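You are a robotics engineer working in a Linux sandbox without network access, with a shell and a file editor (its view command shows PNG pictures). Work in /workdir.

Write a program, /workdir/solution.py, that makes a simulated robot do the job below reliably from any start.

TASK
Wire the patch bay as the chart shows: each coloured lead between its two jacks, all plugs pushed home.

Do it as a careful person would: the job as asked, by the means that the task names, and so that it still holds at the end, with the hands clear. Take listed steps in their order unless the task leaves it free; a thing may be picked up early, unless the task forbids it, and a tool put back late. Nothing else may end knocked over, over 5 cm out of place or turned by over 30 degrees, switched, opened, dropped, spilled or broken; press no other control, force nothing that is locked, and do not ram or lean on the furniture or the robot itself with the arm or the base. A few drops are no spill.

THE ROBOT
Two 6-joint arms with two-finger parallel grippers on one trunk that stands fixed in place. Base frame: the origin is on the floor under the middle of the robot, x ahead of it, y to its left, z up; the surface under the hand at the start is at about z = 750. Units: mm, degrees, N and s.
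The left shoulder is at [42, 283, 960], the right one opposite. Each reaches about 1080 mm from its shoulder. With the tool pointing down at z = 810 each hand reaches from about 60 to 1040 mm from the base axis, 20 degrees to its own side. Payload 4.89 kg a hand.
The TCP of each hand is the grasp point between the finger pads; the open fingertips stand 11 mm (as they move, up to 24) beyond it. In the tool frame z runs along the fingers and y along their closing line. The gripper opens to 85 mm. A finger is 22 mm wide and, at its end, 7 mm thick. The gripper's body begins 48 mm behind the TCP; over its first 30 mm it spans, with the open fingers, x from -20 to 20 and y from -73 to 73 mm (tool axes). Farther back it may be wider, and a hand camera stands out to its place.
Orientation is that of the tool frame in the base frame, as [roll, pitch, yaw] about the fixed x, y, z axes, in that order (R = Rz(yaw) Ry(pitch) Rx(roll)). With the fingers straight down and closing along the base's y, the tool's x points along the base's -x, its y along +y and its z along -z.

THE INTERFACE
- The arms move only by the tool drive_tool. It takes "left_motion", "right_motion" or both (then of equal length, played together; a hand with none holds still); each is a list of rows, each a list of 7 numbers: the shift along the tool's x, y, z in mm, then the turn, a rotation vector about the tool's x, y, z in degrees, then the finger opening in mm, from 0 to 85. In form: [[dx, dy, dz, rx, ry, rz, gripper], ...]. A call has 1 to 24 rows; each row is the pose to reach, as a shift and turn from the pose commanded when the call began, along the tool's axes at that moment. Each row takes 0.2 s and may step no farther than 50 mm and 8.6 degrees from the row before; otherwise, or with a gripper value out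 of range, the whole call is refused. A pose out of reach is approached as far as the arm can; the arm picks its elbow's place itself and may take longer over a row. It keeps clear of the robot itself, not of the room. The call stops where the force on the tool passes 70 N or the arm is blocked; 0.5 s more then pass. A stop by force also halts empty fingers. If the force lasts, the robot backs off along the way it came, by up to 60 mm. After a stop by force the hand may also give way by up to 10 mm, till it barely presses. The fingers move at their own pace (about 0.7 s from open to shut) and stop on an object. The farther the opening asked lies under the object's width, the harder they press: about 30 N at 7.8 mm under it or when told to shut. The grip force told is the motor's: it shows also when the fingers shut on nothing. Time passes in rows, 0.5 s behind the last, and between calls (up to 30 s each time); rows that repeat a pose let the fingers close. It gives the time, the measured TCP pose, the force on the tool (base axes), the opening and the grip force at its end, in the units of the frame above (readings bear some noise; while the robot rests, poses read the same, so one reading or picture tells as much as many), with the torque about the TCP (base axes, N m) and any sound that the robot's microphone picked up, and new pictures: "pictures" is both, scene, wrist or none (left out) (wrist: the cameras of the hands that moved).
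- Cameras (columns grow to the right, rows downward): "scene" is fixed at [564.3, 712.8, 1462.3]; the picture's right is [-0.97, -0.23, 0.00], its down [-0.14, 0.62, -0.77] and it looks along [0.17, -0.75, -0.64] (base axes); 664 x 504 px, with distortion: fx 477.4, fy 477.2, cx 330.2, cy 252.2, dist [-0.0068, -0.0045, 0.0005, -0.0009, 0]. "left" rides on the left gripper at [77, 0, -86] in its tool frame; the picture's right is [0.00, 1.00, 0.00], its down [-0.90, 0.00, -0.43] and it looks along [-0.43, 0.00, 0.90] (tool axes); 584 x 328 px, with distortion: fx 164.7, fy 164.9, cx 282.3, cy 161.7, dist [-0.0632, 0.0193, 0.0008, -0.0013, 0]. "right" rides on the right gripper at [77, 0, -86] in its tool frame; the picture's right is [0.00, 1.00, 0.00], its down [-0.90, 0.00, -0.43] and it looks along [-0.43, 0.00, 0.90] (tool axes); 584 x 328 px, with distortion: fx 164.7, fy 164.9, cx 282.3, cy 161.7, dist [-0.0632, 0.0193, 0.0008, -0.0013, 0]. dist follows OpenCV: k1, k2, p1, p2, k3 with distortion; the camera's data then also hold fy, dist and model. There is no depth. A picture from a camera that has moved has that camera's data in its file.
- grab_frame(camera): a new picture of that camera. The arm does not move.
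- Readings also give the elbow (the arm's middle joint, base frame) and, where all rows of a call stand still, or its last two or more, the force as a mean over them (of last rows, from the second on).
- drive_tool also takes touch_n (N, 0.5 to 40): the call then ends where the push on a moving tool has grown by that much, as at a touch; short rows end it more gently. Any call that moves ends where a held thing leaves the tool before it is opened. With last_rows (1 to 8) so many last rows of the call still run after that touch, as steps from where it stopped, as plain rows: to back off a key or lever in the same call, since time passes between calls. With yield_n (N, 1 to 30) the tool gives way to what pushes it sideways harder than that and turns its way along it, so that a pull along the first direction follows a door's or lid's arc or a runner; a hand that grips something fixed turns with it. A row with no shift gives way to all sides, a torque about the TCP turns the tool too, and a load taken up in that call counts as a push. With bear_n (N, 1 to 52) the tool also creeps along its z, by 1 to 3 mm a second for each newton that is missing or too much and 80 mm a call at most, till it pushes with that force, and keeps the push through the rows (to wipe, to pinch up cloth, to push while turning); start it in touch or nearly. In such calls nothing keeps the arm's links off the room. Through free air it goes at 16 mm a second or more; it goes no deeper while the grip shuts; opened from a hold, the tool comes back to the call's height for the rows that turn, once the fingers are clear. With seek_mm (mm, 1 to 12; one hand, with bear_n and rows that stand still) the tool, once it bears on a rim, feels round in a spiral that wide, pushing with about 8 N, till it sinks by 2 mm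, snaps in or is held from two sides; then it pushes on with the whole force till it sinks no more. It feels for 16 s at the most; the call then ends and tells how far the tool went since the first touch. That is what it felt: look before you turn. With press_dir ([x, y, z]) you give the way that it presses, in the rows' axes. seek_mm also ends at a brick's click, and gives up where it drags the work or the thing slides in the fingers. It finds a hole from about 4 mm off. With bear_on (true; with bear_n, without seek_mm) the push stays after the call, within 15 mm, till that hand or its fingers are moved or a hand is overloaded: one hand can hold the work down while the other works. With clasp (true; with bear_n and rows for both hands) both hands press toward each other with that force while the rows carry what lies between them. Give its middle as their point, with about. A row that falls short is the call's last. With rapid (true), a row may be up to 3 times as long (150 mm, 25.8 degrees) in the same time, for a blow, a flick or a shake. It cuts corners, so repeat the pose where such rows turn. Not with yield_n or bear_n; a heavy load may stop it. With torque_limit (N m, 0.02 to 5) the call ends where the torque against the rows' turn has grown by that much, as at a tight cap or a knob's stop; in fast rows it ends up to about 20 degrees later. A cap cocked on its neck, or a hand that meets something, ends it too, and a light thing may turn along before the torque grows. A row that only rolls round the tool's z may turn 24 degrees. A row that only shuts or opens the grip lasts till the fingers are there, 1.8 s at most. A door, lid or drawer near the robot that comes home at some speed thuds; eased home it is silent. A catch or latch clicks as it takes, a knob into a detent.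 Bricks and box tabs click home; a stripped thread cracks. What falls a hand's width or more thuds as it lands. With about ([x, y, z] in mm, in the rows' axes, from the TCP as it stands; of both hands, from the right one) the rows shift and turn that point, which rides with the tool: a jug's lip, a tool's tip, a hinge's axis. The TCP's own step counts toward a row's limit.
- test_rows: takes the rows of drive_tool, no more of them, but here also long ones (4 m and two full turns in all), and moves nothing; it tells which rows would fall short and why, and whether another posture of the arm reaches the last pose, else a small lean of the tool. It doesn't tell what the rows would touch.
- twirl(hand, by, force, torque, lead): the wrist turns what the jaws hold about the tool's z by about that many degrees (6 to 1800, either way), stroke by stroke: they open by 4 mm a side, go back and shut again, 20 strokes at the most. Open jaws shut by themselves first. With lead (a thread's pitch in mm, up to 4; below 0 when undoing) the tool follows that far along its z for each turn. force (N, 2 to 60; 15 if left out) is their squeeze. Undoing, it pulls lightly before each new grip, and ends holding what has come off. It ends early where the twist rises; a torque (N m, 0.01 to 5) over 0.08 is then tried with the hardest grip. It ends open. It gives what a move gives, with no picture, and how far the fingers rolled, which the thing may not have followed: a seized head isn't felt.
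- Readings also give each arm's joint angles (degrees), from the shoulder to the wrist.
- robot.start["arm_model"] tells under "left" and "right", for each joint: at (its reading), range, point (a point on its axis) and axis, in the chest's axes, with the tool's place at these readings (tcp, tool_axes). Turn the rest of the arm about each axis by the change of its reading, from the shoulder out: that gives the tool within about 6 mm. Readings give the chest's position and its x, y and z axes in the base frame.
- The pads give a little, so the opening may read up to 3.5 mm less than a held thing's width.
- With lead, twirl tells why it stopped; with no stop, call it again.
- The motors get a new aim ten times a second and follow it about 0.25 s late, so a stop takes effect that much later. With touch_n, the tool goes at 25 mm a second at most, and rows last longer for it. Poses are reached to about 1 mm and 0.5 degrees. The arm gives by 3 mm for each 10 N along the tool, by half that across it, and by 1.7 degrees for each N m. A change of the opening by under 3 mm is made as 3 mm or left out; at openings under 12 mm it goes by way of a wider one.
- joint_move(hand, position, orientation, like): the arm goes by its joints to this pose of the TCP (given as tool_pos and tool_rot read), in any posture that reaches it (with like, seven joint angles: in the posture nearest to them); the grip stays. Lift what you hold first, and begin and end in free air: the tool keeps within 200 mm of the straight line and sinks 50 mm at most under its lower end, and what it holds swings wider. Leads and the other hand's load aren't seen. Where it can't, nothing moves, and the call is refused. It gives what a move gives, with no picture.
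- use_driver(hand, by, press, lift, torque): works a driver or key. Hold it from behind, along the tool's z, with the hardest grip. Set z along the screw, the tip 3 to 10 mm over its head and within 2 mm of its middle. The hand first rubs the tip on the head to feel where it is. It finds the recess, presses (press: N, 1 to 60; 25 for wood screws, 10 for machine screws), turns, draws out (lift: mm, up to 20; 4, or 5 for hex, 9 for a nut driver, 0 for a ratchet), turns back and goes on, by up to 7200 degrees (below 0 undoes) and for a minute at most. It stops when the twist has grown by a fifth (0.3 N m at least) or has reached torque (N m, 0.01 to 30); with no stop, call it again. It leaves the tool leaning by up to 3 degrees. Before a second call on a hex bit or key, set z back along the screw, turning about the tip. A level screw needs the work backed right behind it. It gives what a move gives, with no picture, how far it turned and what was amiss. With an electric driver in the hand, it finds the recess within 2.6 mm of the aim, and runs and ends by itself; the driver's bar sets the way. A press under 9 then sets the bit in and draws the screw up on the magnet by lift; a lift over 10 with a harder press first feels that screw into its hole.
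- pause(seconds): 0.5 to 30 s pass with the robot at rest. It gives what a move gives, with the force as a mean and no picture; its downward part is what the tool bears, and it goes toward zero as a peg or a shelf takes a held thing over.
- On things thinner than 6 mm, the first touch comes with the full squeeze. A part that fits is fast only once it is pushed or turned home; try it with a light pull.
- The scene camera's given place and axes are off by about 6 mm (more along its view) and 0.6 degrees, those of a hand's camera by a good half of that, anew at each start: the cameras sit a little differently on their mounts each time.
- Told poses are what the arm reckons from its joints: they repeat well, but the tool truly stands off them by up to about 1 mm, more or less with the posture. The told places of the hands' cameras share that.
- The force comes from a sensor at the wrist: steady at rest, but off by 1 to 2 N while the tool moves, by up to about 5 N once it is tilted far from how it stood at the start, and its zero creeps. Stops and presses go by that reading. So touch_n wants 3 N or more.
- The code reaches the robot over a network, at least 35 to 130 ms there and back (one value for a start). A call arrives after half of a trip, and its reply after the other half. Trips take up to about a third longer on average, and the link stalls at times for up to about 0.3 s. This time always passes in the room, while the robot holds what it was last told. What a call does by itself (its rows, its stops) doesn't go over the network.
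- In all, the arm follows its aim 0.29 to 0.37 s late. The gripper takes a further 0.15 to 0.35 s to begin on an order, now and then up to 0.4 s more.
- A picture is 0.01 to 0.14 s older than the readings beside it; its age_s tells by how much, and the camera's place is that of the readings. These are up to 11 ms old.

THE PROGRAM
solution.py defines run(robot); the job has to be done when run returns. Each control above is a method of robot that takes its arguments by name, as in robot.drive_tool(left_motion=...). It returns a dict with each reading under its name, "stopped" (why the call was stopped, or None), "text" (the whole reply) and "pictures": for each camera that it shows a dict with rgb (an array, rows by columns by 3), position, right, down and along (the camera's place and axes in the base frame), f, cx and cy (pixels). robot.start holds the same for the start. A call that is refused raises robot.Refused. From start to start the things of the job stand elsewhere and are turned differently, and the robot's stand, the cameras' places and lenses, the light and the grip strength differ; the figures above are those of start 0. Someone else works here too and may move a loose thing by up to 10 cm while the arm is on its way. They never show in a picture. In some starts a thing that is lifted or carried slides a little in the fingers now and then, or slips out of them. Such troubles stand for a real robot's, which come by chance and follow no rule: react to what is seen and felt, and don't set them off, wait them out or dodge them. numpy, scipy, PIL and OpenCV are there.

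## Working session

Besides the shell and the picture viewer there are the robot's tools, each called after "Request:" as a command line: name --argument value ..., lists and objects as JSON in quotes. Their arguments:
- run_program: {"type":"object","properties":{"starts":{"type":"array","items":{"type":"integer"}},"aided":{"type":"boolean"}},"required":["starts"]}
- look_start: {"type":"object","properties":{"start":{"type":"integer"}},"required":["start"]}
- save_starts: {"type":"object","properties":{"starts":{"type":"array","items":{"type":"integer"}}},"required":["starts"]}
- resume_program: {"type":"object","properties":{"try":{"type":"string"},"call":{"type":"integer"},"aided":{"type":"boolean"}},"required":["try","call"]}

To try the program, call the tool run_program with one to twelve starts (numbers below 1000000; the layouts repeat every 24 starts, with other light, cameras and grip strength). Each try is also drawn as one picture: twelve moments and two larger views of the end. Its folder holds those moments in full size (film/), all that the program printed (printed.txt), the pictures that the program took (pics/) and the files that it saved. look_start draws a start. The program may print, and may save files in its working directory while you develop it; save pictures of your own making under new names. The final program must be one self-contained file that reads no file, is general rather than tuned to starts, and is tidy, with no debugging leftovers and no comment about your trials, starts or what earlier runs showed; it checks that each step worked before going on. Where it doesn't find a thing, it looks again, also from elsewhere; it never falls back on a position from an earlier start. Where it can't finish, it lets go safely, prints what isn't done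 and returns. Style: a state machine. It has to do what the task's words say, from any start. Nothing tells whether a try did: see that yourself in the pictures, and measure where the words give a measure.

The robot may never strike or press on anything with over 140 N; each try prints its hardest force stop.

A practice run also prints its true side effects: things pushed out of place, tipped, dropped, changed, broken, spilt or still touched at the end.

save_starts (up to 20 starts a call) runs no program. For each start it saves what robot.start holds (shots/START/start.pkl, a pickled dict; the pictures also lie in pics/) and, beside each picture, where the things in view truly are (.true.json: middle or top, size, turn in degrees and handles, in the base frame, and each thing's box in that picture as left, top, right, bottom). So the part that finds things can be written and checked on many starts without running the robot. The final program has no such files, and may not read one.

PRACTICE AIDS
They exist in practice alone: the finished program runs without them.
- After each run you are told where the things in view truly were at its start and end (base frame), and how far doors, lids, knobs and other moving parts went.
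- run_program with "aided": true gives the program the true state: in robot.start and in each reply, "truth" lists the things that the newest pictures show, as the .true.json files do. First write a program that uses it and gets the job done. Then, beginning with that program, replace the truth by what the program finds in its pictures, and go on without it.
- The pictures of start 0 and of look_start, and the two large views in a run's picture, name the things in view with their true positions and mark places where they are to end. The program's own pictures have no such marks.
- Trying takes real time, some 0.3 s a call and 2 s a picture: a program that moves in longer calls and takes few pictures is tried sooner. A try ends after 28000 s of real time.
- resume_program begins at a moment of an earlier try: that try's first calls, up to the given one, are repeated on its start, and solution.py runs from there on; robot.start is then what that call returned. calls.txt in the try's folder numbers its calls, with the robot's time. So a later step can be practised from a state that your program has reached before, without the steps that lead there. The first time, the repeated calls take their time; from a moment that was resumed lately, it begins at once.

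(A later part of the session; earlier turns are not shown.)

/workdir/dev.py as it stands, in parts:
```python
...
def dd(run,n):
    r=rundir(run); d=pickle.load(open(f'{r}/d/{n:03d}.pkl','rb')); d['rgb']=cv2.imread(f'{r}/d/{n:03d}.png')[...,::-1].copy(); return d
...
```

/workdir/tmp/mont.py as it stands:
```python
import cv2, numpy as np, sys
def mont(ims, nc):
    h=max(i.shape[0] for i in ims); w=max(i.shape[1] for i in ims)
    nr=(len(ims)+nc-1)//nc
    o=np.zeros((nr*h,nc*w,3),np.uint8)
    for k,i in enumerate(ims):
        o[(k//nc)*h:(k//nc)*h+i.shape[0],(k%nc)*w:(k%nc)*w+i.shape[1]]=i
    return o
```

```bash
cd /workdir && grep -n -B9 -A3 "snap" runs/018_start12/log.txt | sed -n 118,165p | cut -c1-150; grep -h -A1 "snap" runs/018_start*/log.txt | grep seat | awk '{print}' | sed 's/.*seat//' | tr -d '[]F' | awk '{printf "%s/%s ", $3,$6} END{print ""}'
```

```text
786-[1686.7 c731 p152]       seat [  0.2   1.1 -18.4] F [ 1.3  1.  10.5] 
787-[1687.9 c732 p152]       seat [  0.    1.1 -19.3] F [ 0.8 -0.6 13.7] 
788-[1689.0 c733 p152]       seat [  0.2   0.9 -25.6] F [ 1.   0.7 10.1] 
789-[1690.2 c734 p152]       seat [  0.2   1.  -28. ] F [-1.5  0.7  9.6] 
790:[1691.4 c735 p152]     sound ['heard: snap']
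791-[1691.4 c735 p152]       seat [  0.    1.  -29.9] F [ 1.3  0.6 12.3] 
792-[1692.6 c736 p152]       seat [  0.    0.9 -29.9] F [-2.7 -1.3  6.5] 
793-[1698.7 c739 p153] STATE choose_lead purple
--
860-[1809.6 c790 p163]       seat [ -0.2   0.3 -15.2] F [0.  0.1 3.4] 
861-[1810.8 c791 p163]       seat [ -0.2   0.3 -16.9] F [0.5 0.3 6.3] 
862-[1811.9 c792 p163]       seat [ -0.3   0.2 -17.7] F [0.7 0.8 8.2] 
863-[1813.1 c793 p163]       seat [ -0.4   0.2 -18.1] F [0.6 0.6 9.7] 
864-[1814.3 c794 p163]       seat [ -0.3  -0.  -18.7] F [ 0.5  0.7 11.2] 
865-[1815.4 c795 p163]       seat [ -0.3  -0.  -18.9] F [ 0.7  0.8 11.9] 
866-[1816.6 c796 p163]       seat [ -0.4   0.2 -19.7] F [ 0.5  1.5 15.6] 
867-[1817.8 c797 p163]       seat [ -0.2   0.3 -25.5] F [ 0.2  1.4 10. ] 
868-[1818.9 c798 p163]       seat [ -0.2   0.3 -27.8] F [ 1.4  1.6 10.3] 
869:[1820.1 c799 p163]     sound ['heard: snap']
870-[1820.1 c799 p163]       seat [ -0.2   0.3 -29.7] F [-1.3  0.4 12.7] 
871-[1821.3 c800 p163]       seat [  0.    0.3 -29.8] F [ 0.8 -1.2  7.3] 
872-[1826.9 c803 p164] STATE choose_lead green
--
962-[1962.8 c872 p178]       seat [ -0.6   0.6 -10.4] F [ 0.5 -0.4  3.9] 
963-[1964.0 c873 p178]       seat [ -0.7   0.2 -11.5] F [0.4 0.3 6.2] 
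964-[1965.1 c874 p178]       seat [ -0.6   0.5 -15.4] F [-0.3 -0.4  4.5] 
965-[1966.3 c875 p178]       seat [ -0.7   0.6 -17.2] F [-0.3 -0.1  6. ] 
966-[1967.5 c876 p178]       seat [ -0.6   0.5 -17.7] F [-0.   0.5  8.1] 
967-[1968.8 c877 p178]       seat [ -0.5   0.4 -18.1] F [-0.1  0.3 10.5] 
968-[1969.9 c878 p178]       seat [ -0.5   0.4 -18.1] F [ 0.   0.7 10.8] 
969-[1971.1 c879 p178]       seat [ -0.7   0.6 -18.9] F [ 0.2  1.3 15.7] 
970-[1972.2 c880 p178]       seat [ -0.8   0.4 -24.3] F [ 0.   0.  10.3] 
971:[1973.4 c881 p178]     sound ['heard: snap']
972-[1973.4 c881 p178]       seat [ -1.1   0.6 -28.3] F [-0.3  0.6 10.1] 
973-[1974.6 c882 p178]       seat [ -1.    0.6 -28.4] F [-0.6 -0.1  5.7] 
974-[1980.0 c885 p179] STATE choose_lead white
--
1148-[2290.4 c1076 p195]       seat [  1.3   0.5 -11.9] F [1.6 0.5 5.7] 
1149-[2291.6 c1077 p195]       seat [  1.2   0.4 -15.9] F [ 0.9 -0.1  3.1] 
1150-[2292.8 c1078 p195]       seat [  1.2   0.4 -17.1] F [1.  0.8 6. ] 
1151-[2294.0 c1079 p195]       seat [  1.1   0.4 -17.5] F [1.2 0.9 9.1] 
1152-[2295.2 c1080 p195]       seat [  1.1   0.4 -18. ] F [ 1.8  1.3 10.7] 
1153-[2296.3 c1081 p195]       seat [  1.2   0.5 -18.1] F [ 1.5  0.9 11.5] 
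1154-[2297.5 c1082 p195]       seat [  1.1   0.4 -18.2] F [ 0.   1.  15.6] 
1155-[2298.7 c1083 p195]       seat [  0.9   0.3 -19.3] F [-0.3  1.4 18.9] 
1156-[2299.8 c1084 p195]       seat [  0.7   0.7 -26.3] F [-0.6  0.  11.1] 
1157:[2301.0 c1085 p195]     sound ['heard: snap']
1158-[2301.0 c1085 p195]       seat [  0.6   0.6 -29.9] F [-0.8  0.1  9.1] 
-29.3/9.3 -29./9.6 -28.1/9.9 -29.8/11.4 -28.7/10.6 -30.2/10.9 -29./9.5 -28.9/9.3 -29.8/15.1 -29.8/11.8 -28.4/8.4 -28.8/10.9 -29.8/12.1 -28.5/9.1 -29.2/9.3 -29.1/9.4 -29.1/10.2 -29.2/8.7 -29.9/9.1 -29.9/11.1 -30./11. -29.5/9.3 -29.9/12.3 -29.7/12.7 -28.3/10.1 -29.9/9.1 -29.8/10.1 -29.2/9.4 -30./11.9 -29.2/8.8 -29.8/11.1 -28.9/9.6 -29.3/9.2 -29.7/11.5 -29.1/9.6 -29.7/12.5 -29.5/8.9 -29.6/10.3 -29.8/10.4 -29.9/11.2 -29.9/12.6 -29.7/15.6 -28.4/9.3 -29.9/7.1 -28.2/9.4 -28.4/9.1 -28.2/9.3 -29.6/9.4 -29.8/12.7 -29.8/9.6 -29.6/9.5 -29.5/9.9 -29.8/9.8 -29.8/12.9 -29.6/13.4 -29.7/10.3 -30.1/10.4 -30./10.9 -29.7/10.1 -30./12.3 -29.7/11.5 -28.4/9.2 -29.8/10.9 -29.1/9.9 -28.5/9.6 -28.9/10.2 -29.6/12.8 -29.8/12. -30./11.1 -28.7/9.5 -30./11.2 -29.3/9.4 -29.8/12.5 -29.5/9.7 -29.9/13.2 -28.3/9.9 -29.3/10. -28.6/9.4 -29.8/12.1 -29.7/9.8 -30./11.4 -30.1/13.2 -29.6/11.5 -28.3/9.6 -29.7/11.2 -29.9/10.6 -28.5/9.1 -29.9/12. -29.8/11.3 -29.1/8.8 -28.8/10.3 -29.9/12.2 -29.8/14.8 -29.5/13.6 -29.7/10.6 -29.9/11.1 -29.7/11.4 -29.9/11.4 -29.3/9.6 -29.6/12.6 -29.9/11.6 -29.6/12.1 -29./10.2 -28.8/9.1 -28.5/9.6 -29.8/10.3 -29.9/12.9 -30./11.3 -29.8/14.9 -29.8/9.3 -29./9.2 -28.9/10.4 -29.1/8.9 -30.2/11.9 -28.8/8.9 -28.3/8.6 -29.7/11.5 -29.9/11.5 -29.9/11.9 -29.7/10.1 -28.4/9.5 -29.8/10.3 -29.6/10.4 -29.1/10.3 -29.8/12.6 -29.2/10. -29.5/8.8 -29.7/11.3 -28.5/10. -29.8/11.1 -28.9/8.9 -29.1/9.6 -28.5/9.9 -30.1/12.8 -30./12. -28.8/13.4 -29.8/13.1 -28.3/9.1 -30.1/10.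 -29.2/9.6 -29.9/10. -29.7/9.7 -29.8/11.8 -30.1/9.9 -29./9.8 -29.3/9.8 -29.4/9.5 -29.5/11.8 -30.3/13.7 -29.7/11.2 -29.4/9.7 -28.3/9.6 -29.7/13.2 -29.8/10.5 -29.4/9.2 -29.9/9.4 -28.2/8.8 -30.1/13. -29.9/9.5 -29.6/10.6 -29.3/10.2 -29.9/10.4 -28.7/9.6 -29.7/10.5 -29.5/10.2 -29.9/11.1 -29.6/12.1 -29.9/12.9 
```

```bash
cd /workdir && cat tmp/lg2; tmp/lg2 018_start5 172 177 170 | head -90
```

```text
#!/usr/bin/env python3
# lg2 RUN pfrom pto [width]: very condensed log by picture number
import sys,glob,re
f=sorted(glob.glob(f'/workdir/runs/{sys.argv[1]}')+glob.glob(f'/workdir/runs/{sys.argv[1]}_*'))[0]+'/log.txt'
a,b=int(sys.argv[2]),int(sys.argv[3]); w=int(sys.argv[4]) if len(sys.argv)>4 else 120
out=[]; last=None
for l in open(f).read().splitlines():
    m=re.match(r'\[ *([\d.]+) c(\d+) p(\d+)\] +(.*)',l)
    if not m: out.append(l[:w]); continue
    p,t=int(m[3]),re.sub(r'\s+',' ',m[4]).replace('.0,',',').replace('.0]',']')
    if not a<=p<=b or re.match(r'seat |route|look_at|fixtures|STATE (choose|recover|plan_lead|seat_plug)|bay |calibrate|TRUE|-$|standing|in hand|hanging|inspect',t): continue
    if t.startswith('second ['): t='2nd '+t[8:].split(']]')[0]
    k=t.split()[0]
    if k in('2nd','peck') and last==k: out.pop()
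    last=k; out.append((f'c{m[2]} ' if k=='STATE' else '')+f'p{p} '+t.replace('STATE ','').replace("sound ['heard: ","<")[:w])
s=''
for o in out: s+=('\n' if o[0]=='c' else ' | ')+o
print(s)
 | p174 2nd [-40, -36, 24, 0.78, [0.54, -0.38 | p174 second plan 30.2 right 45.0 27.7 28.0 leans [-61, -76, -76, -76, -91, -91] [[-20, -48], [-20, -48], [0, -64], [20, -64], [20, -64], [40, -64]] | p174 after red 76.7 | p174 after blue 39.6 | p175 last look [-0.3 -0. 0.4] 5.2 0.75 1.0 | TRUE along 0.9 off [ 1.5 -2.1 1.6] ang 27.3 | p175 width 14.1 26.9 [ 0.1 0.3 -0.2] [ 0. -0.1 0.6] | p176 peck 1.73 270 0.1 | p176 SETBACK the plug does not find its jack
c1109 p177 check_second yellow
```

```bash
cd /workdir && cat parts/g_space.py
```

```text
# ------------------------------------------------------------ room to move in

BLOCKED = 1000.0


def penalty(gap, berth, limit=0.0):
    """Nothing for a gap that exceeds the limit by the berth, BLOCKED and more for one under the limit."""
    return 6.0 * ramp(gap, limit + berth, limit) ** 2 + (gap < limit) * (BLOCKED + 10.0 * (limit - gap))


class Clutter:
    """Beads that the hand must not touch, beads of cords that give way, and zones to stay out of."""

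    def __init__(self, rigid, soft, zones=None):
        self.rigid, self.soft = np.concatenate([NO_BEADS, *rigid]), np.concatenate([NO_BEADS, *soft])
        self.strict, self.zones = zones is not None, zones or []
        self.tree = cKDTree(np.concatenate([self.rigid[:, :3], self.soft[:, :3], [[0.0, 0.0, -1e4]]]))

    def plus(self, rigid=(), soft=()):
        return Clutter([self.rigid, *rigid], [self.soft, *soft])

    def distance(self, points, most):
        return np.minimum(self.tree.query(points, distance_upper_bound=most)[0], most)


@dataclasses.dataclass(frozen=True)
class Outlook:
    """Where a camera may stand, how far apart its views should be and how high in the picture the thing should show.

    The camera may be asked to keep to one side of the thing, and out of line with its twin."""
    distances: tuple
    elevations: tuple
    apart: float = 65.0
    raised: float = 18.0
    side: np.ndarray = None
    twin: np.ndarray = None


class Space:
    """Everything that the arms must keep clear of, and what it costs to come near it."""

    def __init__(self, arms, table):
        self.arms, self.table = arms, table
        self.bay = self.chart = None
        self.lying = {}
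        self.seated = {}
        self.loose = {}
        self.sags = {}
        self.chance = np.random.default_rng(0)

    def jacks_of(self, colour):
        return [jack for jack, holder in self.seated.items() if holder == colour]

    def ends(self, colour):
        """The two plugs of a lead that has one or both of them home."""
        plugs = [seated_plug(self.bay, jack) for jack in self.jacks_of(colour)]
        return plugs if len(plugs) == 2 else [plugs[0], self.loose[colour]]

    def cord(self, colour):
        return self.sags.get(colour, Sag()).beads(arch(*self.ends(colour)))

    def wired(self, colour, jack):
        """This space as it would be with a lead's loose plug home."""
        space = copy.copy(self)
        space.seated, space.sags = {**self.seated, jack: colour}, {**self.sags, colour: Sag()}
        return space

    def spans(self):
        """The two ends on the panel of each lead that is wired."""
        ends = ([self.bay.jack(jack) for jack in self.jacks_of(colour)] for colour in dict.fromkeys(self.seated.values()))
        return [pair for pair in ends if len(pair) == 2]

    def under_chart(self, colour):
        """Whether a lying lead's cord runs out of sight at the chart's foot."""
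        lead = self.lying[colour]
        return len(lead.plugs) == 2 and 0 < len(lead.cord) < 18 and self.chart.box().distance(lead.cord[:, :3]).min() < 20.0

    def fixtures(self):
        """The bay and the chart; until they are found, a block over the middle of the table stands in for them."""
        if self.bay is None or self.chart is None:
            table = self.table
            return [table.block((table.front + 120, table.back), (table.right + 200, table.left - 200), (0.0, 280.0))]
        return [self.bay.box(), self.chart.box(12.0)]

    def clutter(self, without=None, strict=False):
        """The leads. Strictly, a zone round each standing one is closed, since the hand could hook its cord."""
        rigid = [lead.beads for colour, lead in self.lying.items() if colour != without]
        soft, zones = [], []
        for colour in sorted(set(self.seated.values()) - {without}):
            plugs, cord = self.ends(colour), self.cord(colour)
            rigid += [own[own[:, 2] > PANEL_Z] if k < len(self.jacks_of(colour)) else own
                      for k, own in enumerate(plug.beads() for plug in plugs)]
            soft += [cord, beads(np.linspace(cord[:11:2, :3], cord[:-12:-2, :3], 5)[1:-1], 0.0)]
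            feet = flat([plug.at(TIP) for plug in plugs] + list(cord[5::4, :3]))
            axes = frame(UP, feet[1] - feet[0] + 1e-3)
            low, high, doubt = (feet @ axes).min(0), (feet @ axes).max(0), 24.0 if plugs[1].score else 55.0
            zones.append(Box(axes @ (low + high) / 2 + UP * (PANEL_Z + ARCH_HEIGHT / 2), axes, (high - low) / 2 + [doubt, doubt, ARCH_HEIGHT / 2]))
        return Clutter(rigid, soft, zones if strict else None)

    def cost(self, arm, p, R, opening, clutter, berth=6.0, load=None):
        """The cost of each tool pose; `load` gives the balls that a carried lead fills at such poses."""
        shape = np.broadcast_shapes(p.shape[:-1], R.shape[:-2])
        p, R = np.broadcast_to(p, shape + (3,)).reshape(-1, 3), np.broadcast_to(R, shape + (3, 3)).reshape(-1, 3, 3)
        _, room, joints = arm.kinematics.solve(p, R)
        cost = 2.0 * ramp(room, 15.0, 0.0) ** 2 + (room < 0) * (BLOCKED - 10.0 * room)
        boxes = self.table.surroundings()[1:] + self.fixtures() + clutter.zones
        reachable = np.flatnonzero(room >= 0)
        for k in range(0, len(reachable), 500):
            part = reachable[k:k + 500]
            cost[part] += (self._arm_cost(arm, p[part], R[part], joints[part], clutter, boxes)
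                           + self._hand_cost(p[part], R[part], hand_shape(opening), clutter, boxes, berth))
            if load is not None:
                cost[part] += self._load_cost(*load(p[part], R[part]), clutter, boxes)
        return cost.reshape(shape)

    def _arm_cost(self, arm, p, R, joints, clutter, boxes):
        balls, radii = link_balls(arm_links(arm.kinematics.base, joints, p, R))
        gap = (np.min([box.distance(balls) for box in boxes] + [balls[..., 2] - TABLE_Z], axis=0) - radii).min(1)
        hand = np.stack([p - 20 * R[..., 2], p - 90 * R[..., 2], p + R @ (CAMERA_AT - [10, 0, 10])], 1)
        own = segment_distance(hand, joints[:, None, 0], joints[:, None, 1]).min(1) - 100.0
        other = next(a for a in self.arms if a is not arm)
        apart = other.waiting.query(np.concatenate([balls[:, 5:], hand], 1), distance_upper_bound=190.0)[0].min(1) - 125.0
        leads = (clutter.distance(balls[:, -13:], 90.0) - radii[-13:]).min(1)
        return penalty(np.min([gap, own, apart], axis=0), 22.0, 6.0) + 2 * ramp(leads, 30.0, 0.0) + 10 * ramp(leads, 5.0, -20.0)

    def _hand_cost(self, p, R, shape, clutter, boxes, berth):
        corners = p[:, None] + shape.corners @ R.transpose(0, 2, 1)
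        cost = penalty(corners[..., 2].min(1) - TABLE_Z, max(berth - 6.0, 0.01))
        middle = p - 55 * R[..., 2]
        gap = np.full(len(p), FAR)
        for box in boxes:
            near = box.distance(middle) < 135 + berth
            gap[near] = np.minimum(gap[near], box.distance(corners[near]).min(1, initial=FAR))

        def gaps(things):
            inside = np.all((things[:, :3] > middle.min(0) - 170) & (things[:, :3] < middle.max(0) + 170), axis=1)
            local = (things[inside, :3] - p[:, None]).astype(np.float32) @ R.astype(np.float32)
            return shape.distance(local) - things[inside, 3], things[inside, 3], local

        rims = beads(np.concatenate([box.rim(10.0) for box in self.fixtures()] + [box.rim(20.0) for box in clutter.zones]), 0.0)
        cost += penalty(np.minimum(gap, gaps(rims)[0].min(1, initial=FAR)), berth, 0.5)
        cost += penalty(gaps(clutter.rigid)[0].min(1, initial=FAR), 2.0 + berth, -1.0)
        soft, radii, local = gaps(clutter.soft)
        cost += 8.0 * np.sum(shape.between_fingers(local) & (radii > 0), axis=1)
        cost += 12.0 * ramp(np.where(radii > 0, soft + radii, FAR).min(1, initial=FAR), 3.0, -4.0)
        return cost + (np.maximum(berth - soft, 0.0) / (2.0 + 1.5 * radii + berth)).sum(1)

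    def _load_cost(self, balls, radii, clutter, boxes):
        dragging = ramp((balls[..., 2] - radii).min(1), TABLE_Z + 10.0, TABLE_Z - 30.0) * (3.0 if clutter.strict else 0.3)
        balls = np.maximum(balls, [-np.inf, -np.inf, TABLE_Z])
        gap = (np.min([box.distance(balls) for box in boxes], axis=0) - radii).min(1)
        leads = (clutter.distance(balls, 90.0) - radii).min(1)
        return (np.minimum(penalty(gap, 25.0, -8.0), np.inf if clutter.strict else 4.0) + 2.0 * ramp(leads, 12.0, -15.0)
                + dragging + 1.5 * ramp(self.table.margin(balls).min(1), 70.0, -30.0) ** 2)

    def viewpoint(self, arm, points, outlook, taken=()):
        """A pose from which the hand camera shows the points, unlike the views taken: (cost, place, axes)."""
        clutter = self.clutter(strict=True)
        points = points[spread_out(points, np.linalg.norm(points - points.mean(0), axis=1), np.ptp(points, axis=0).max() / 4, 12)]
        target = points.mean(0)
        around = np.array([heading(azimuth) * np.cos(np.radians(elevation)) + UP * np.sin(np.radians(elevation))
                           for azimuth in np.arange(0.0, 360.0, 20.0) for elevation in outlook.elevations])
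        eyes = target + np.concatenate([around * distance for distance in outlook.distances])
        sight = unit(target - eyes)
        R = frame(sight, UP)[:, None] @ spin(UP * np.arange(0.0, 360.0, 45.0)[:, None]) @ spin([0.0, CAMERA_TILT - outlook.raised, 0.0])
        p = eyes[:, None] - R @ CAMERA_AT

        local = ((points - p[..., None, :]) @ R - CAMERA_AT) @ CAMERA_AXES
        x, y = np.abs(local[..., 0] / local[..., 2]), local[..., 1] / local[..., 2]
        framed = (x < 1.3) & (y > -0.88) & (y < np.minimum(0.8, 0.55 * np.maximum(x - 0.2, 0.0)))
        ways = unit(eyes[:, None] - points)
        before = points[:, None] + ways[:, :, None] * np.arange(16.0, 130.0, 6.0)[:, None]
        behind = points[:, None] - ways[:, :, None] * np.arange(0.0, 240.0, 15.0)[:, None]
        hidden = 0.7 * ramp(clutter.distance(before, 20.0).min(-1), 14.0, 6.0)
        if self.bay is not None and self.chart is not None:
            on_chart = (self.chart.box(5.0).distance(behind) < 0) & (behind[..., 2] > TABLE_Z)
            hidden = np.max([hidden, on_chart.any(-1), *((box.distance(before) < 0).any(-1) for box in self.fixtures())], axis=0)
        cost = 10.0 * (1 - framed * (1 - hidden[:, None])).mean(-1) + 4.0 * np.log(np.linalg.norm(eyes - target, axis=1) / 100)[:, None]
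        cost += np.abs(arm.kinematics.solve(p, R)[0] - arm.q).max(-1) / 90
        if outlook.side is not None:
            cost += 6.0 * ramp(angle_between(-flat(sight), outlook.side), 45.0, 100.0)[:, None]
        if outlook.twin is not None:
            cost += 3.0 * ramp(np.linalg.norm(np.cross(sight, outlook.twin - target), axis=1), 36.0, 18.0)[:, None]
        for view in taken:
            place, axes = view.pose()
            apart = angle_between(sight, target - place)
            cost += 7.0 * ramp(np.minimum(apart, 180 - apart), outlook.apart, 5.0)[:, None] ** 2
            cost += ramp(angle_between(R[..., 1], axes[:, 0]), 90.0, 0.0)
        cost += self.cost(arm, p, R, OPEN, clutter, 18.0)
        best = np.unravel_index(np.argmin(cost), cost.shape)
        return cost[best], p[best], R[best]

    def rest_pose(self, arm):
        """Drawn back with the fingers down, as far from the middle of the table as the room allows."""
        middle = self.table.point(self.table.front + 200, (self.table.left + self.table.right) / 2)
        ahead = heading(bearing(middle - arm.kinematics.base) + np.arange(-75.0, 76.0, 5.0))
        p = flat(arm.kinematics.base) + 400 * ahead + UP * 1130.0
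        R = frame(-UP, -ahead)
        cost = self.cost(arm, p, R, WIDE, self.clutter(strict=True), 30.0) - np.linalg.norm(p - middle, axis=1) / 100
        cost += 5.0 * ramp(np.abs(bearing(ahead)), 35.0, 55.0)
        return p[np.argmin(cost)], R[np.argmin(cost)]

    def mark(self, view, looker=None):
        """Notes which pixels of a view show an arm, the chart or the bay."""
        directions = sphere(30)
        for arm in self.arms:
            if arm is not looker:
                for a, b, radius, _ in arm.links + [(arm.p, arm.p - 150 * arm.R[:, 2], 45.0, 0)]:
                    body = np.linspace(a, b, 5)[:, None] + radius * directions
                    view.clear *= 1 - view.cover(body.reshape(-1, 3))
        if self.chart is not None:
            view.on_chart = view.cover(self.chart.box(4.0).rim(10.0))
        if self.bay is not None:
            top = self.bay.box().rim(10.0)
            view.on_bay = view.cover(np.concatenate([top, top - UP * BAY_HEIGHT]), 1)
        return view


class Route:
    """A way through free air. Only its first and last stretch, straight out and in, may pass close to standing leads.

    If there is no such way, a daring one is taken, whose first and last stretch may lead anywhere.
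    A hand with a load never rolls, since that would wind the lead round the fingers."""
    STEP, TURN_STEP, STEP_COST, STOP_COST = 18.0, 6.0, 0.06, 0.4

    def __init__(self, space, arm, p, R, load):
        self.space, self.arm, self.load, self.kinematics = space, arm, load, arm.kinematics
        self.lenient, self.strict = space.clutter(), space.clutter(strict=True)
        self.nodes, self.exits, self.priced = [arm.q, self.kinematics.solve(p, R)[0]], set(), {}
        self.path, self.daring = [0, 1], False
        if self.leg(0, 1).max() > 0.3:
            self.add_exits()
            self.path = self.explore((1.0, 1.6, 2.2, 1.3))
        if not self.path:
            self.daring = True
            self.path = self.explore((0.5, 1.0, 1.6))
        if not self.path:
            raise Setback("no free way was found")
        note("    route", "DARING" * self.daring, arm.name, self.path, [(self.leg(i, j).sum().round(1), self.leg(i, j).max().round(1)) for i, j in itertools.pairwise(self.path)])  #D

    def price(self, places, axes, clutter):
        return self.space.cost(self.arm, places, axes, self.arm.span, clutter, 16.0, self.load)

    def posed(self, q, i, j, share):
        """The poses at these joint readings; with a load, tilted so far from the tilt at one node to that at another."""
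        places, axes = self.kinematics.pose(q)
        if self.load:
            first, last = self.kinematics.pose(np.array([self.nodes[i], self.nodes[j]]))[1][:, 2]
            axes = swing(turned(axes, first + (last - first) * share), UP) @ axes
        return places, axes

    def sweep(self, i, j, step, turn_step):
        a, b, share = self.nodes[i], self.nodes[j], np.linspace(0, 1, 61)
        places, axes = self.posed(np.linspace(a, b, 61), i, j, share[:, None])
        turns = np.degrees(np.linalg.norm(np.diff(axes, axis=0), axis=(1, 2)) / np.sqrt(2))
        run = np.r_[0.0, np.cumsum(np.maximum(np.linalg.norm(np.diff(places, axis=0), axis=1) / step, turns / turn_step))]
        share = np.interp(np.linspace(0, run[-1], int(run[-1]) + 2)[1:], run, share)[:, None]
        return self.posed(a + (b - a) * share, i, j, share)

    def leg(self, i, j):
        """The costs along a leg. An arm that stands too close to something may draw back from it."""
        places, axes = self.sweep(i, j, self.STEP, self.TURN_STEP)
        cost = self.price(places, axes, self.lenient if (i, j) in self.exits else self.strict)
        if i == 0 and (i, j) in self.exits:
            excused = self.price(self.arm.p, self.arm.R, self.lenient)
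            cost = np.where((cost >= BLOCKED) & (cost < excused + 15.0) & (np.arange(len(cost)) < 5), cost % BLOCKED / 20 + 6.0, cost)
        jumps = np.abs(np.diff(np.r_[[self.nodes[i]], self.kinematics.solve(places, axes)[0]], axis=0)).max(1)
        return cost + self.STEP_COST + BLOCKED * (jumps > 40.0)

    def add_free(self, places, axes, count):
        tries = self.kinematics.solve(places, axes)[0]
        detour = sum(np.abs(tries - end).max(1) for end in self.nodes[:2])
        merit = -self.price(places, axes, self.strict) - detour / 80
        free, first = merit > -BLOCKED, len(self.nodes)
        self.nodes += list(tries[free][spread_out(places[free], merit[free], 55.0, count)])
        return range(first, len(self.nodes))

    def add_exits(self):
        for end in (0, 1):
            place, axes = self.kinematics.pose(self.nodes[end])
            ways = [-flat(axes[:, 2]), self.space.table.axes[:, 1]]
            shifted = np.array([place + UP * up + way * out for up in (0, 50, 110, 190, 260) for out in (0, 70, 150, 240)
                                for way in ways[:1 + (out > 0 and up > 0)]][1:])
            nodes = self.add_free(shifted, np.broadcast_to(axes, (len(shifted), 3, 3)), 9)
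            self.exits |= {(node, 1) if end else (0, node) for node in nodes}

    def add_stopovers(self, spread):
        chance, (a, b) = self.space.chance, self.nodes[:2]
        share = np.clip(chance.uniform(-0.3, 1.3, (200, 1)), 0.0, 1.0)
        tries = a + (b - a) * share + spread * chance.uniform([-20, -45, -20, -25, -15, -30], [20, 0, 45, 25, 15, 30], (200, 6))
        self.add_free(*self.posed(tries, 0, 1, np.clip(share + chance.uniform(-0.5, 0.5, (200, 1)), 0.0, 1.0)), 14)

    def explore(self, spreads):
        for spread in spreads:
            self.add_stopovers(spread)
            if self.daring:
                self.exits = {leg for node in range(2, len(self.nodes)) for leg in ((0, node), (node, 1), (0, 1))}
                self.priced = {leg: cost for leg, cost in self.priced.items() if cost < BLOCKED}
            path = self.search()
            if path:
                return path
        return None

    def search(self):
        """The cheapest path, if there is one. Each leg is priced only once it lies on the path that looks best."""
        places, axes = self.kinematics.pose(np.array(self.nodes))
        own = self.price(places, axes, self.strict)
        turns = np.degrees(np.linalg.norm(axes[:, None] - axes, axis=(2, 3)) / np.sqrt(2))
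        steps = np.maximum(np.linalg.norm(places[:, None] - places, axis=2) / self.STEP, turns / self.TURN_STEP)
        weights = self.STOP_COST + 1.5 * self.STEP_COST * steps + 0.5 * own[:, None] + own + BLOCKED * (own[:, None] >= BLOCKED)
        fresh = sorted(self.exits)
        while True:
            self.priced.update({leg: self.STOP_COST + self.leg(*leg).sum() for leg in fresh if leg not in self.priced})
            for leg, weight in self.priced.items():
                weights[leg] = weight
            total, before = csgraph.dijkstra(weights, indices=0, return_predecessors=True)
            if total[1] >= BLOCKED:
                return None
            path = [1]
            while path[0] != 0:
                path.insert(0, int(before[path[0]]))
            fresh = [leg for leg in itertools.pairwise(path) if leg not in self.priced]
            if not fresh:
                return path

    def poses(self, pace):
        legs = [self.sweep(i, j, 40.0 * pace, 7.4 * pace) for i, j in itertools.pairwise(self.path)]
        return map(np.concatenate, zip(*legs))
```

```bash
cd /workdir && sed -n '/c1010/,/SETBACK/p' runs/018_start5/log.txt | grep -v "^$" | tail -5 >/dev/null; awk '/p17[56]\]/' runs/018_start5/log.txt | cut -c1-160 | head -40; awk '/p19[89]\]/' runs/018_start7/log.txt | cut -c1-160 | head -24; awk '/p18[45]\]/' runs/018_start12/log.txt | cut -c1-160 | head -24; cat parts/h_plan.py | head -130
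```

```text
[2048.2 c973 p175]    last look [-0.3 -0.   0.4] 5.2 0.75 1.0 | TRUE along 0.9 off [ 1.5 -2.1  1.6] ang 27.3
[2053.5 c975 p175]    width 14.1 26.9 [ 0.1  0.3 -0.2] [ 0.  -0.1  0.6]
[2062.5 c978 p175] STATE seat_plug yellow
[2063.4 c980 p176]    in hand TRUE along 1.3 off [-3.5 -1.2  0.2] ang 4.1
[2067.1 c984 p176]       seat [0.  8.7 8.6] F [-0.3  0.3 -0.2] 
[2070.2 c986 p176]       seat [-0.3 10.  -0.6] F [ 0.2 -0.1  3.4] 
[2071.2 c987 p176]       seat [-0.3 10.1 -0.7] F [0.5 0.3 4.9] 
[2071.2 c987 p176]      peck 2.8 90 0.7
[2072.3 c988 p176]       seat [0.1 9.8 1.5] F [ 0.5 -0.4  0.1] 
[2076.1 c992 p176]       seat [-0.5  0.1  3.7] F [0.4 0.3 0.4] 
[2078.8 c994 p176]       seat [ 0.6  0.4 -0.1] F [0.  0.1 3.2] 
[2079.8 c995 p176]       seat [ 0.7  0.3 -0. ] F [0.3 0.  5. ] 
[2079.8 c995 p176]      peck 0 0 0.0
[2080.9 c996 p176]       seat [0.9 0.6 1.8] F [ 0.1  0.1 -0.1] 
[2084.5 c1000 p176]       seat [3.6 0.  4.5] F [-0.3 -0.4 -0.2] 
[2087.2 c1002 p176]       seat [ 3.  -0.2 -0.6] F [1.1 0.4 3.4] 
[2088.3 c1003 p176]       seat [ 3.  -0.2 -0.6] F [1.  0.3 3.3] 
[2089.3 c1004 p176]       seat [ 3.  -0.2 -0.6] F [1.1 0.3 5. ] 
[2089.3 c1004 p176]      peck 1 0 0.6
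[2090.4 c1005 p176]       seat [ 3.4 -0.3  1.3] F [ 0.3 -0.3  0. ] 
[2094.1 c1009 p176]       seat [-4.4 -0.2  4.6] F [ 0.8  0.1 -0.2] 
[2096.8 c1011 p176]       seat [-2.9 -0.2  0.1] F [-0.6  0.1  3.2] 
[2098.0 c1012 p176]       seat [-3.4  0.   0. ] F [ 0.3 -0.2  4.8] 
[2098.0 c1012 p176]      peck 1 180 -0.0
[2099.1 c1013 p176]       seat [-2.9  0.1  1.8] F [-0.5  0.3 -0.1] 
[2101.1 c1015 p176]       seat [1.6 3.1 3.9] F [-0.5  0.  -0.2] 
[2103.8 c1017 p176]       seat [1.5 3.1 0.2] F [0.5 0.4 4.7] 
[2103.8 c1017 p176]      peck 1 60 -0.2
[2104.9 c1018 p176]       seat [1.9 2.9 2.6] F [-0.2 -0.   0.4] 
[2106.8 c1020 p176]       seat [-1.6 -2.8  4.2] F [0.  0.1 0.2] 
[2109.5 c1022 p176]       seat [-2.3 -2.8  0.2] F [0.1 0.2 4.4] 
[2110.6 c1023 p176]       seat [-2.3 -2.8  0.2] F [ 0.1 -0.1  4.4] 
[2111.6 c1024 p176]       seat [-2.3 -2.8  0.2] F [0.  0.1 4.4] 
[2112.7 c1025 p176]       seat [-2.3 -2.9  0.2] F [0.1 0.2 6.3] 
[2112.7 c1025 p176]      peck 1 240 -0.2
[2113.7 c1026 p176]       seat [-1.9 -3.1  1.6] F [-0.1  0.1  0.3] 
[2117.3 c1030 p176]       seat [-2.8  2.8  4.6] F [-0.1 -0.4  0. ] 
[2119.9 c1032 p176]       seat [-1.4  2.7  0. ] F [0.1 0.3 3.3] 
[2121.0 c1033 p176]       seat [-1.4  2.7  0.1] F [0.2 0.4 5.1] 
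[2121.0 c1033 p176]      peck 1 120 -0.1
[2262.9 c1030 p198]    last look [-0.  -0.   0.3] 0.4 0.87 0.99 | TRUE along 1.6 off [-0.2  0.4 -0.1] ang 5.9
[2268.2 c1032 p198]    width 14.0 27.5 [ 0.4  0.1 -0.3] [ 0.2 -1.4 -0.7]
[2271.1 c1034 p198] STATE seat_plug blue
[2272.1 c1036 p199]    in hand TRUE along 2.5 off [0.7 0.6 0. ] ang 3.8
[2272.1 c1036 p199]    bay 3 [1.1 0.8 0. ] 0.47
[2274.3 c1038 p199]       seat [-0.1  9.2  8.1] F [ 0.4 -0.3 -0.4] 
[2277.8 c1040 p199]       seat [-0.1  9.6 -2.4] F [-0.4  0.5  3. ] 
[2278.9 c1041 p199]       seat [-0.1  9.8 -2.5] F [-0.3  0.4  5.3] 
[2278.9 c1041 p199]      peck 2.8 90 2.5
[2280.1 c1042 p199]       seat [0.  9.4 1.7] F [-0.4  0.4  0. ] 
[2284.2 c1046 p199]       seat [-1.2 -0.3  3.7] F [-0.1  0.9  0. ] 
[2287.1 c1048 p199]       seat [-0.1  0.1 -0.6] F [-2.7  0.7  2.7] 
[2288.3 c1049 p199]       seat [-0.5  0.1 -0.8] F [-0.6  0.8  3.7] 
[2289.4 c1050 p199]       seat [-0.9  0.3 -1.3] F [-1.1 -0.1  4.9] 
[2290.6 c1051 p199]       seat [-0.9  0.3 -1.3] F [-1.5 -0.2  4.7] 
[2290.6 c1051 p199]      peck 0 0 1.3
[2291.8 c1052 p199]       seat [-0.5  0.1  1.4] F [-0.1 -0.4  0.2] 
[2295.8 c1056 p199]       seat [3.2 0.4 4.6] F [-0.3 -0.8 -0.2] 
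[2298.5 c1058 p199]       seat [ 3.7 -0.8  0.1] F [-0.2 -0.2  3.2] 
[2299.6 c1059 p199]       seat [ 3.7 -0.7  0.2] F [ 0.1 -0.   4.8] 
[2299.6 c1059 p199]      peck 1 0 -0.2
[2300.8 c1060 p199]       seat [ 3.9 -1.   1.9] F [-0.1 -0.3  0.9] 
[2302.9 c1062 p199]       seat [-3.3 -0.1  4. ] F [0.4 0.4 0.2] 
[2305.7 c1064 p199]       seat [-3.   0.5 -1.7] F [0.2 0.1 2.8] 
[2024.1 c898 p184]    last look [ 0.2  0.  -1.2] 1.2 0.39 0.76 | TRUE along 2.4 off [ 0.9  2.  -0.4] ang 27.0
[2029.4 c900 p184]    width 13.7 28.4 [ 0.1 -0.2 -0.2] [-0.8 -0.1 -0.4]
[2036.6 c902 p184] STATE seat_plug yellow
[2037.5 c904 p185]    in hand TRUE along 3.1 off [-1.   0.6 -0. ] ang 2.1
[2037.5 c904 p185]    bay 3 [-0.2 -0.2  0. ] 0.0
[2041.7 c908 p185]       seat [-0.1  9.9  7.6] F [-0.4 -0.   0.3] 
[2045.3 c910 p185]       seat [ 0.   8.5 -3.2] F [1.7 0.6 3. ] 
[2046.5 c911 p185]       seat [-0.1  8.6 -3.2] F [ 0.2 -1.5  4.7] 
[2046.5 c911 p185]      peck 2.8 90 3.2
[2047.6 c912 p185]       seat [0.  8.9 1.6] F [0.1 0.2 0. ] 
[2051.7 c916 p185]       seat [-0.  -0.6  4.3] F [ 0.4  0.5 -0.1] 
[2054.6 c918 p185]       seat [ 0.   0.4 -1.4] F [ 1.  -0.5  3.7] 
[2055.8 c919 p185]       seat [ 0.   0.5 -1.4] F [ 1.3 -0.3  3.9] 
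[2056.9 c920 p185]       seat [ 0.   0.5 -1.6] F [1.  0.2 4.9] 
[2056.9 c920 p185]      peck 0 0 1.6
[2058.1 c921 p185]       seat [-0.9  0.4  1.4] F [-0.3  0.   0. ] 
[2060.2 c923 p185]       seat [3.9 0.3 4.1] F [-0.6 -0.3  0. ] 
[2063.1 c925 p185]       seat [ 3.2 -0.1 -1.2] F [-0.7  0.5  3.4] 
[2064.3 c926 p185]       seat [ 2.8  0.  -1.6] F [-0.8  1.   4.5] 
[2065.5 c927 p185]       seat [ 2.8  0.  -1.6] F [-0.6  1.1  4.6] 
[2065.5 c927 p185]      peck 1 0 1.6
[2066.6 c928 p185]       seat [2.7 0.  2.2] F [-0.3 -0.3  0.1] 
[2070.8 c932 p185]       seat [-3.5 -0.6  3.9] F [0.5 0.2 0. ] 
[2073.6 c934 p185]       seat [-4.   0.1 -0.1] F [-0.5 -0.1  3.3] 


# --------------------------------------------------------------------- grasps

PAD_CORNER = np.array([-11.0, 0.0, 23.7])
SLANTS = {35.0: 0.0, 45.0: 1.0, 28.0: 1.0}
CARRYING_SLANTS = ((32, False), (42, False), (55, False), (70, False), (90, False), (58, True), (72, True))
LEANS = np.arange(0.0, 360.0, 15.0)
FULL_DEPTH = 12.0
SKIM = 8.0
HOVER = 90.0


def grasp_pose(centre, axis, inward, slant, depth):
    """The pose that pinches a rod with the tool's z at `slant` to it and a pad's corner `depth` past its axis."""
    s = np.radians(slant)
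    R = frame(axis * np.cos(s) + inward * np.sin(s), axis)
    return centre + inward * depth + axis * (11.0 - 22.0 * np.sin(s)) - R @ PAD_CORNER, R


def backed_off(p, R, share=1.0):
    """Where the hand stands before it goes in for a grasp, and after it has let go."""
    return p + share * (20.0 * UP - 45.0 * R[..., 2])


def approach_cost(space, arm, p, R, opening, clutter, berth=6.0):
    return np.max([space.cost(arm, backed_off(p, R, share), R, opening, clutter, berth) for share in (0.0, 0.3, 0.65, 1.0)], axis=0)


class Hold:
    """How a plug sits in the hand."""

    def __init__(self, slant, depth):
        p, R = grasp_pose(np.zeros(3), -UP, heading(0.0), slant, depth)
        self.centre, self.axis = -R.T @ p, -R.T @ UP

    @property
    def tip(self):
        return self.centre + TIP * self.axis

    def plug(self, arm):
        return Plug(arm.p + arm.R @ self.centre, arm.R @ self.axis)

    def upright(self, tips, leans):
        """Poses that hold the plug upright with its tip at the given places, the hand leaning the given ways."""
        R = frame(-UP, heading(leans)) @ frame(self.axis, [1.0, 0.0, 0.0]).T
        return tips - R @ self.tip, R


@dataclasses.dataclass
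class Grasp:
    """One way to pinch a plug or, where there is no plug, a cord. `rest` points to the rest of the lead."""
    arm: Arm
    plug: Plug
    centre: np.ndarray
    axis: np.ndarray
    inward: np.ndarray
    rest: np.ndarray
    slant: float
    depth: float
    opening: float = OPEN
    mirrored: bool = False
    length: float = LEG + TIP + 15.0
    cost: float = 0.0

    @property
    def side(self):
        """Where the rest of the lead lies, in degrees round the pinched part from the side that the hand is on."""
        return np.degrees(np.arctan2(self.rest @ np.cross(self.axis, self.inward), -self.rest @ self.inward))

    def pose(self, centre=None, axis=None):
        """The hand's pose; with a centre and an axis given, for the same grasp on a part that lies there."""
        where = (self.centre, self.axis, self.inward) if centre is None else (centre, axis, -UP)
        p, R = grasp_pose(*where, self.slant, self.depth)
        return p, R * [-1.0, -1.0, 1.0] if self.mirrored else R

    def onto(self, plug):
        """The same grasp on the plug as it was seen anew."""
        axis = plug.axis * np.sign(self.axis @ self.plug.axis)
        depth = min(self.depth, plug.centre[2] - TABLE_Z - 1.0) if self.inward[2] < -0.9 else self.depth
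        return dataclasses.replace(self, plug=plug, centre=plug.centre, axis=axis, inward=frame(axis, self.inward)[:, 0], depth=depth)

    def load(self, p, R):
        """Balls that cover the lead when it hangs from the hand at these poses."""
        place, axes = self.pose()
        held = p + R @ axes.T @ (self.centre - place)
        if self.plug is None:
            return held[:, None] - UP * np.linspace(40.0, self.length - 20.0, 6)[:, None], np.full(6, 30.0)
        axis, aside = R @ axes.T @ self.plug.axis, R @ axes.T @ frame(self.axis, self.rest)[:, 0]
        way = unit(0.45 * aside - axis)
        loose, bend = held + 95.0 * flat(way) + UP * (160.0 * way[:, 2:] - 200.0), held - 80.0 * axis
        balls = [held + 36.0 * axis, bend, (bend + loose) / 2 + 30.0 * UP, loose + 50.0 * UP, loose + 10.0 * UP, loose - 28.0 * UP]
        return np.stack(balls, 1), np.array([8.0, 12.0, 20.0, 20.0, 20.0, 20.0])

    def laying(self, bends, ways, steps):
        """Poses that lay the hanging lead out with its bend at the given places and its tips pointing the given ways.

        The tips touch first, then the hand sinks away from them and keeps the cord drawn."""
        left, side = np.cross(UP, ways), np.copysign(1.0, self.side)
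        if self.plug is None:
            centres, axes, run, rise, power = bends, -side * left, 1.3 * self.length, 0.92 * self.length, 1.2
        else:
            sense = np.sign(self.axis @ self.plug.axis)
            centres, axes = bends + LEG * ways - sense * side * LEG_GAP / 2 * left, sense * ways
            run, rise, power = 185.0, 248.0, 2.6
        p, R = self.pose(flat(centres) + UP * (TABLE_Z + self.depth + 2.5), axes)
        share = np.linspace(1.0, 0.0, steps)[:, None]
        places = p[..., None, :] + ways[..., None, :] * run * share ** power + UP * rise * share
        return places, np.repeat(R[..., None, :, :], steps, axis=-3)


def feasible(space, grasps, clutter):
    """Those of one arm's grasps that can be reached, with their costs; the fingers open less where room is short."""
    p, R = map(np.array, zip(*(grasp.pose() for grasp in grasps)))
    wide, narrow = (approach_cost(space, grasps[0].arm, p, R, opening, clutter) for opening in (OPEN, NARROW))
    return [dataclasses.replace(grasp, opening=OPEN if a <= b else NARROW, cost=grasp.cost + min(a, b))
            for grasp, a, b in zip(grasps, wide, narrow + 2.0) if min(a, b) < BLOCKED]


def beside(own, centre, axis, ahead, behind):
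    """A lead's beads without those that belong between the fingers."""
    return own[segment_distance(own[:, :3], centre + ahead * axis, centre - behind * axis) > 9.0]


def wiring_grasps(space, arm, plug, rest, clutter):
    """Grasps from which the plug can be pushed into a jack."""
    down = frame(plug.axis, [1e-3, 0.0, -1.0])[:, 0]
    ways = [(down, 6.0, 0.5)] + [(spin(plug.axis * roll) @ down, FULL_DEPTH, 0.0) for roll in LEANS]
    return feasible(space, [Grasp(arm, plug, plug.centre, plug.axis, inward, rest, slant, depth, cost=extra + SLANTS[slant])
                            for slant in SLANTS for inward, depth, extra in ways], clutter)
```

```bash
cd /workdir && for s in "5 176" "7 199" "12 185"; do set -- $s; grep "p$2\]" runs/018_start$1/log.txt | grep peck | sed 's/.*peck//' | tr '\n' ';'; echo; done; cat tmp/c5.py | head -30; ./py tmp/c5.py 018; cat > tmp/d2.py <<'EOF'
from dev import *
for s,n in ((5,176),(7,199),(12,185)):
    D=dd(f'018_start{s}',n)
    print(D['bay'],[(a,v[0].round(1)) for a,v in D['arms'].items()])
    for t in D['truth']:
        if t['name'].endswith('plug') and t['centre'][2]>830 and t['centre'][2]<870: print('  ',t)
EOF
./py tmp/d2.py
```

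```text
 2.8 90 0.7; 0 0 0.0; 1 0 0.6; 1 180 -0.0; 1 60 -0.2; 1 240 -0.2; 1 120 -0.1; 1 300 0.0; 2 0 -0.0; 2 180 0.1; 1.73 30 -0.0; 1.73 210 0.1; 1.73 150 0.1; 1.73 330 0.3; 1.73 90 0.2; 1.73 270 0.1;
 2.8 90 2.5; 0 0 1.3; 1 0 -0.2; 1 180 1.8; 1 60 0.1; 1 240 -0.0; 1 120 1.6; 1 300 -0.1; 2 0 0.1; 2 180 -0.1; 1.73 30 0.0; 1.73 210 -0.0; 1.73 150 1.1; 1.73 330 0.5; 1.73 90 0.2; 1.73 270 0.4;
 2.8 90 3.2; 0 0 1.6; 1 0 1.6; 1 180 0.1; 1 60 1.4; 1 240 0.1; 1 120 0.2; 1 300 0.1; 2 0 -0.0; 2 180 0.2; 1.73 30 0.0; 1.73 210 0.2; 1.73 150 0.2; 1.73 330 -0.0; 1.73 90 -0.1; 1.73 270 -0.1;
from dev import *
import re
for r in sorted(glob.glob(f'/workdir/runs/{sys.argv[1]}*')):
    L=open(r+'/log.txt').read().splitlines(); out=[]; pk=[]
    for l in L:
        m=re.search(r'peck (\S+) (\S+) (\S+)',l)
        if m: pk.append(m.groups())
        elif pk and 'STATE' in l:
            out.append(str(len(pk))+(f'({pk[-1][0]}@{pk[-1][1]})' if len(pk)>1 else '')); pk=[]
    print(r.split('/')[-1],*out)
018_start1 2(0@0) 2(0@0) 2(0@0) 2(0@0) 2(0@0) 2(0@0) 2(0@0) 2(0@0) 2(0@0) 2(0@0) 2(0@0) 2(0@0) 3(1@0) 2(0@0)
018_start12 2(0@0) 2(0@0) 2(0@0) 2(0@0) 2(0@0) 2(0@0) 2(0@0) 3(1@0) 2(0@0) 2(0@0) 2(0@0) 16(1.73@270) 2(0@0) 2(0@0) 2(0@0)
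018_start19 2(0@0) 2(0@0) 2(0@0) 2(0@0) 2(0@0) 4(1@180) 2(0@0) 3(1@0) 2(0@0) 4(1@180) 2(0@0) 3(1@0) 4(1@180) 2(0@0)
018_start2 3(1@0) 2(0@0) 2(0@0) 2(0@0) 4(1@180) 2(0@0) 2(0@0) 2(0@0) 2(0@0) 2(0@0) 2(0@0) 3(1@0) 2(0@0) 4(1@180)
018_start20 2(0@0) 2(0@0) 2(0@0) 2(0@0) 4(1@180) 2(0@0) 2(0@0) 2(0@0) 2(0@0) 4(1@180) 2(0@0) 2(0@0) 2(0@0) 5(1@60)
018_start22 4(1@180) 2(0@0) 2(0@0) 2(0@0) 4(1@180) 4(1@180) 4(1@180) 3(1@0) 4(1@180) 2(0@0) 2(0@0) 2(0@0) 2(0@0) 2(0@0)
018_start23 3(1@0) 3(1@0) 3(1@0) 2(0@0) 2(0@0) 2(0@0) 2(0@0) 2(0@0) 2(0@0) 2(0@0) 2(0@0) 2(0@0) 14(1.73@330) 2(0@0)
018_start3 4(1@180) 4(1@180) 3(1@0) 2(0@0) 2(0@0) 2(0@0) 2(0@0) 3(1@0) 6(1@240) 4(1@180) 2(0@0) 3(1@0) 2(0@0) 2(0@0)
018_start4 4(1@180) 2(0@0) 2(0@0) 2(0@0) 2(0@0) 2(0@0) 4(1@180) 2(0@0) 4(1@180) 4(1@180) 2(0@0) 3(1@0) 2(0@0) 2(0@0)
018_start5 2(0@0) 4(1@180) 2(0@0) 2(0@0) 2(0@0) 2(0@0) 2(0@0) 3(1@0) 2(0@0) 10(2@180) 4(1@180) 16(1.73@270) 9(2@0) 2(0@0) 2(0@0)
018_start7 2(0@0) 2(0@0) 2(0@0) 2(0@0) 2(0@0) 2(0@0) 2(0@0) 2(0@0) 2(0@0) 2(0@0) 2(0@0) 9(2@0) 16(1.73@270) 2(0@0) 3(1@0)
018_start8 2(0@0) 2(0@0) 2(0@0) 2(0@0) 2(0@0) 2(0@0) 4(1@180) 3(1@0) 2(0@0) 2(0@0) 2(0@0) 3(1@0) 2(0@0) 2(0@0)
(array([ 884.84420754, -102.74351132,  802.        ]), -73.90676529650798) [('left', array([ 398.5,  632.6, 1131.3])), ('right', array([830.8, -97.5, 869.4]))]
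   {'name': 'yellow plug', 'centre': [852.0, -92.0, 848.0], 'size': [14.0, 14.0, 74.0], 'yaw': -20.0, 'tilt': 4, 'foot_top_z': [810.0, 885.0]}
(array([879.20367526, -73.88895155, 802.        ]), -78.59111519398404) [('left', array([ 399.4,  630.9, 1130.5])), ('right', array([812.8,  49.3, 870.2]))]
   {'name': 'red plug', 'centre': [846.0, 76.0, 835.0], 'size': [14.0, 14.0, 74.0], 'yaw': 55.0, 'tilt': 29, 'foot_top_z': [798.0, 872.0]}
   {'name': 'blue plug', 'centre': [820.0, 56.0, 849.0], 'size': [14.0, 14.0, 74.0], 'yaw': 65.0, 'tilt': 4, 'foot_top_z': [811.0, 886.0]}
(array([ 865.74108328, -103.52122998,  802.        ]), -100.11814456442306) [('left', array([ 399.6,  630.9, 1130.7])), ('right', array([827.7, -75.5, 870.6]))]
   {'name': 'red plug', 'centre': [889.0, 45.0, 836.0], 'size': [14.0, 14.0, 74.0], 'yaw': 51.0, 'tilt': 23, 'foot_top_z': [798.0, 874.0]}
   {'name': 'blue plug', 'centre': [877.0, 12.0, 836.0], 'size': [14.0, 14.0, 74.0], 'yaw': 46.0, 'tilt': 23, 'foot_top_z': [799.0, 874.0]}
   {'name': 'yellow plug', 'centre': [839.0, -79.0, 850.0], 'size': [14.0, 14.0, 74.0], 'yaw': 31.0, 'tilt': 2, 'foot_top_z': [813.0, 887.0]}
```

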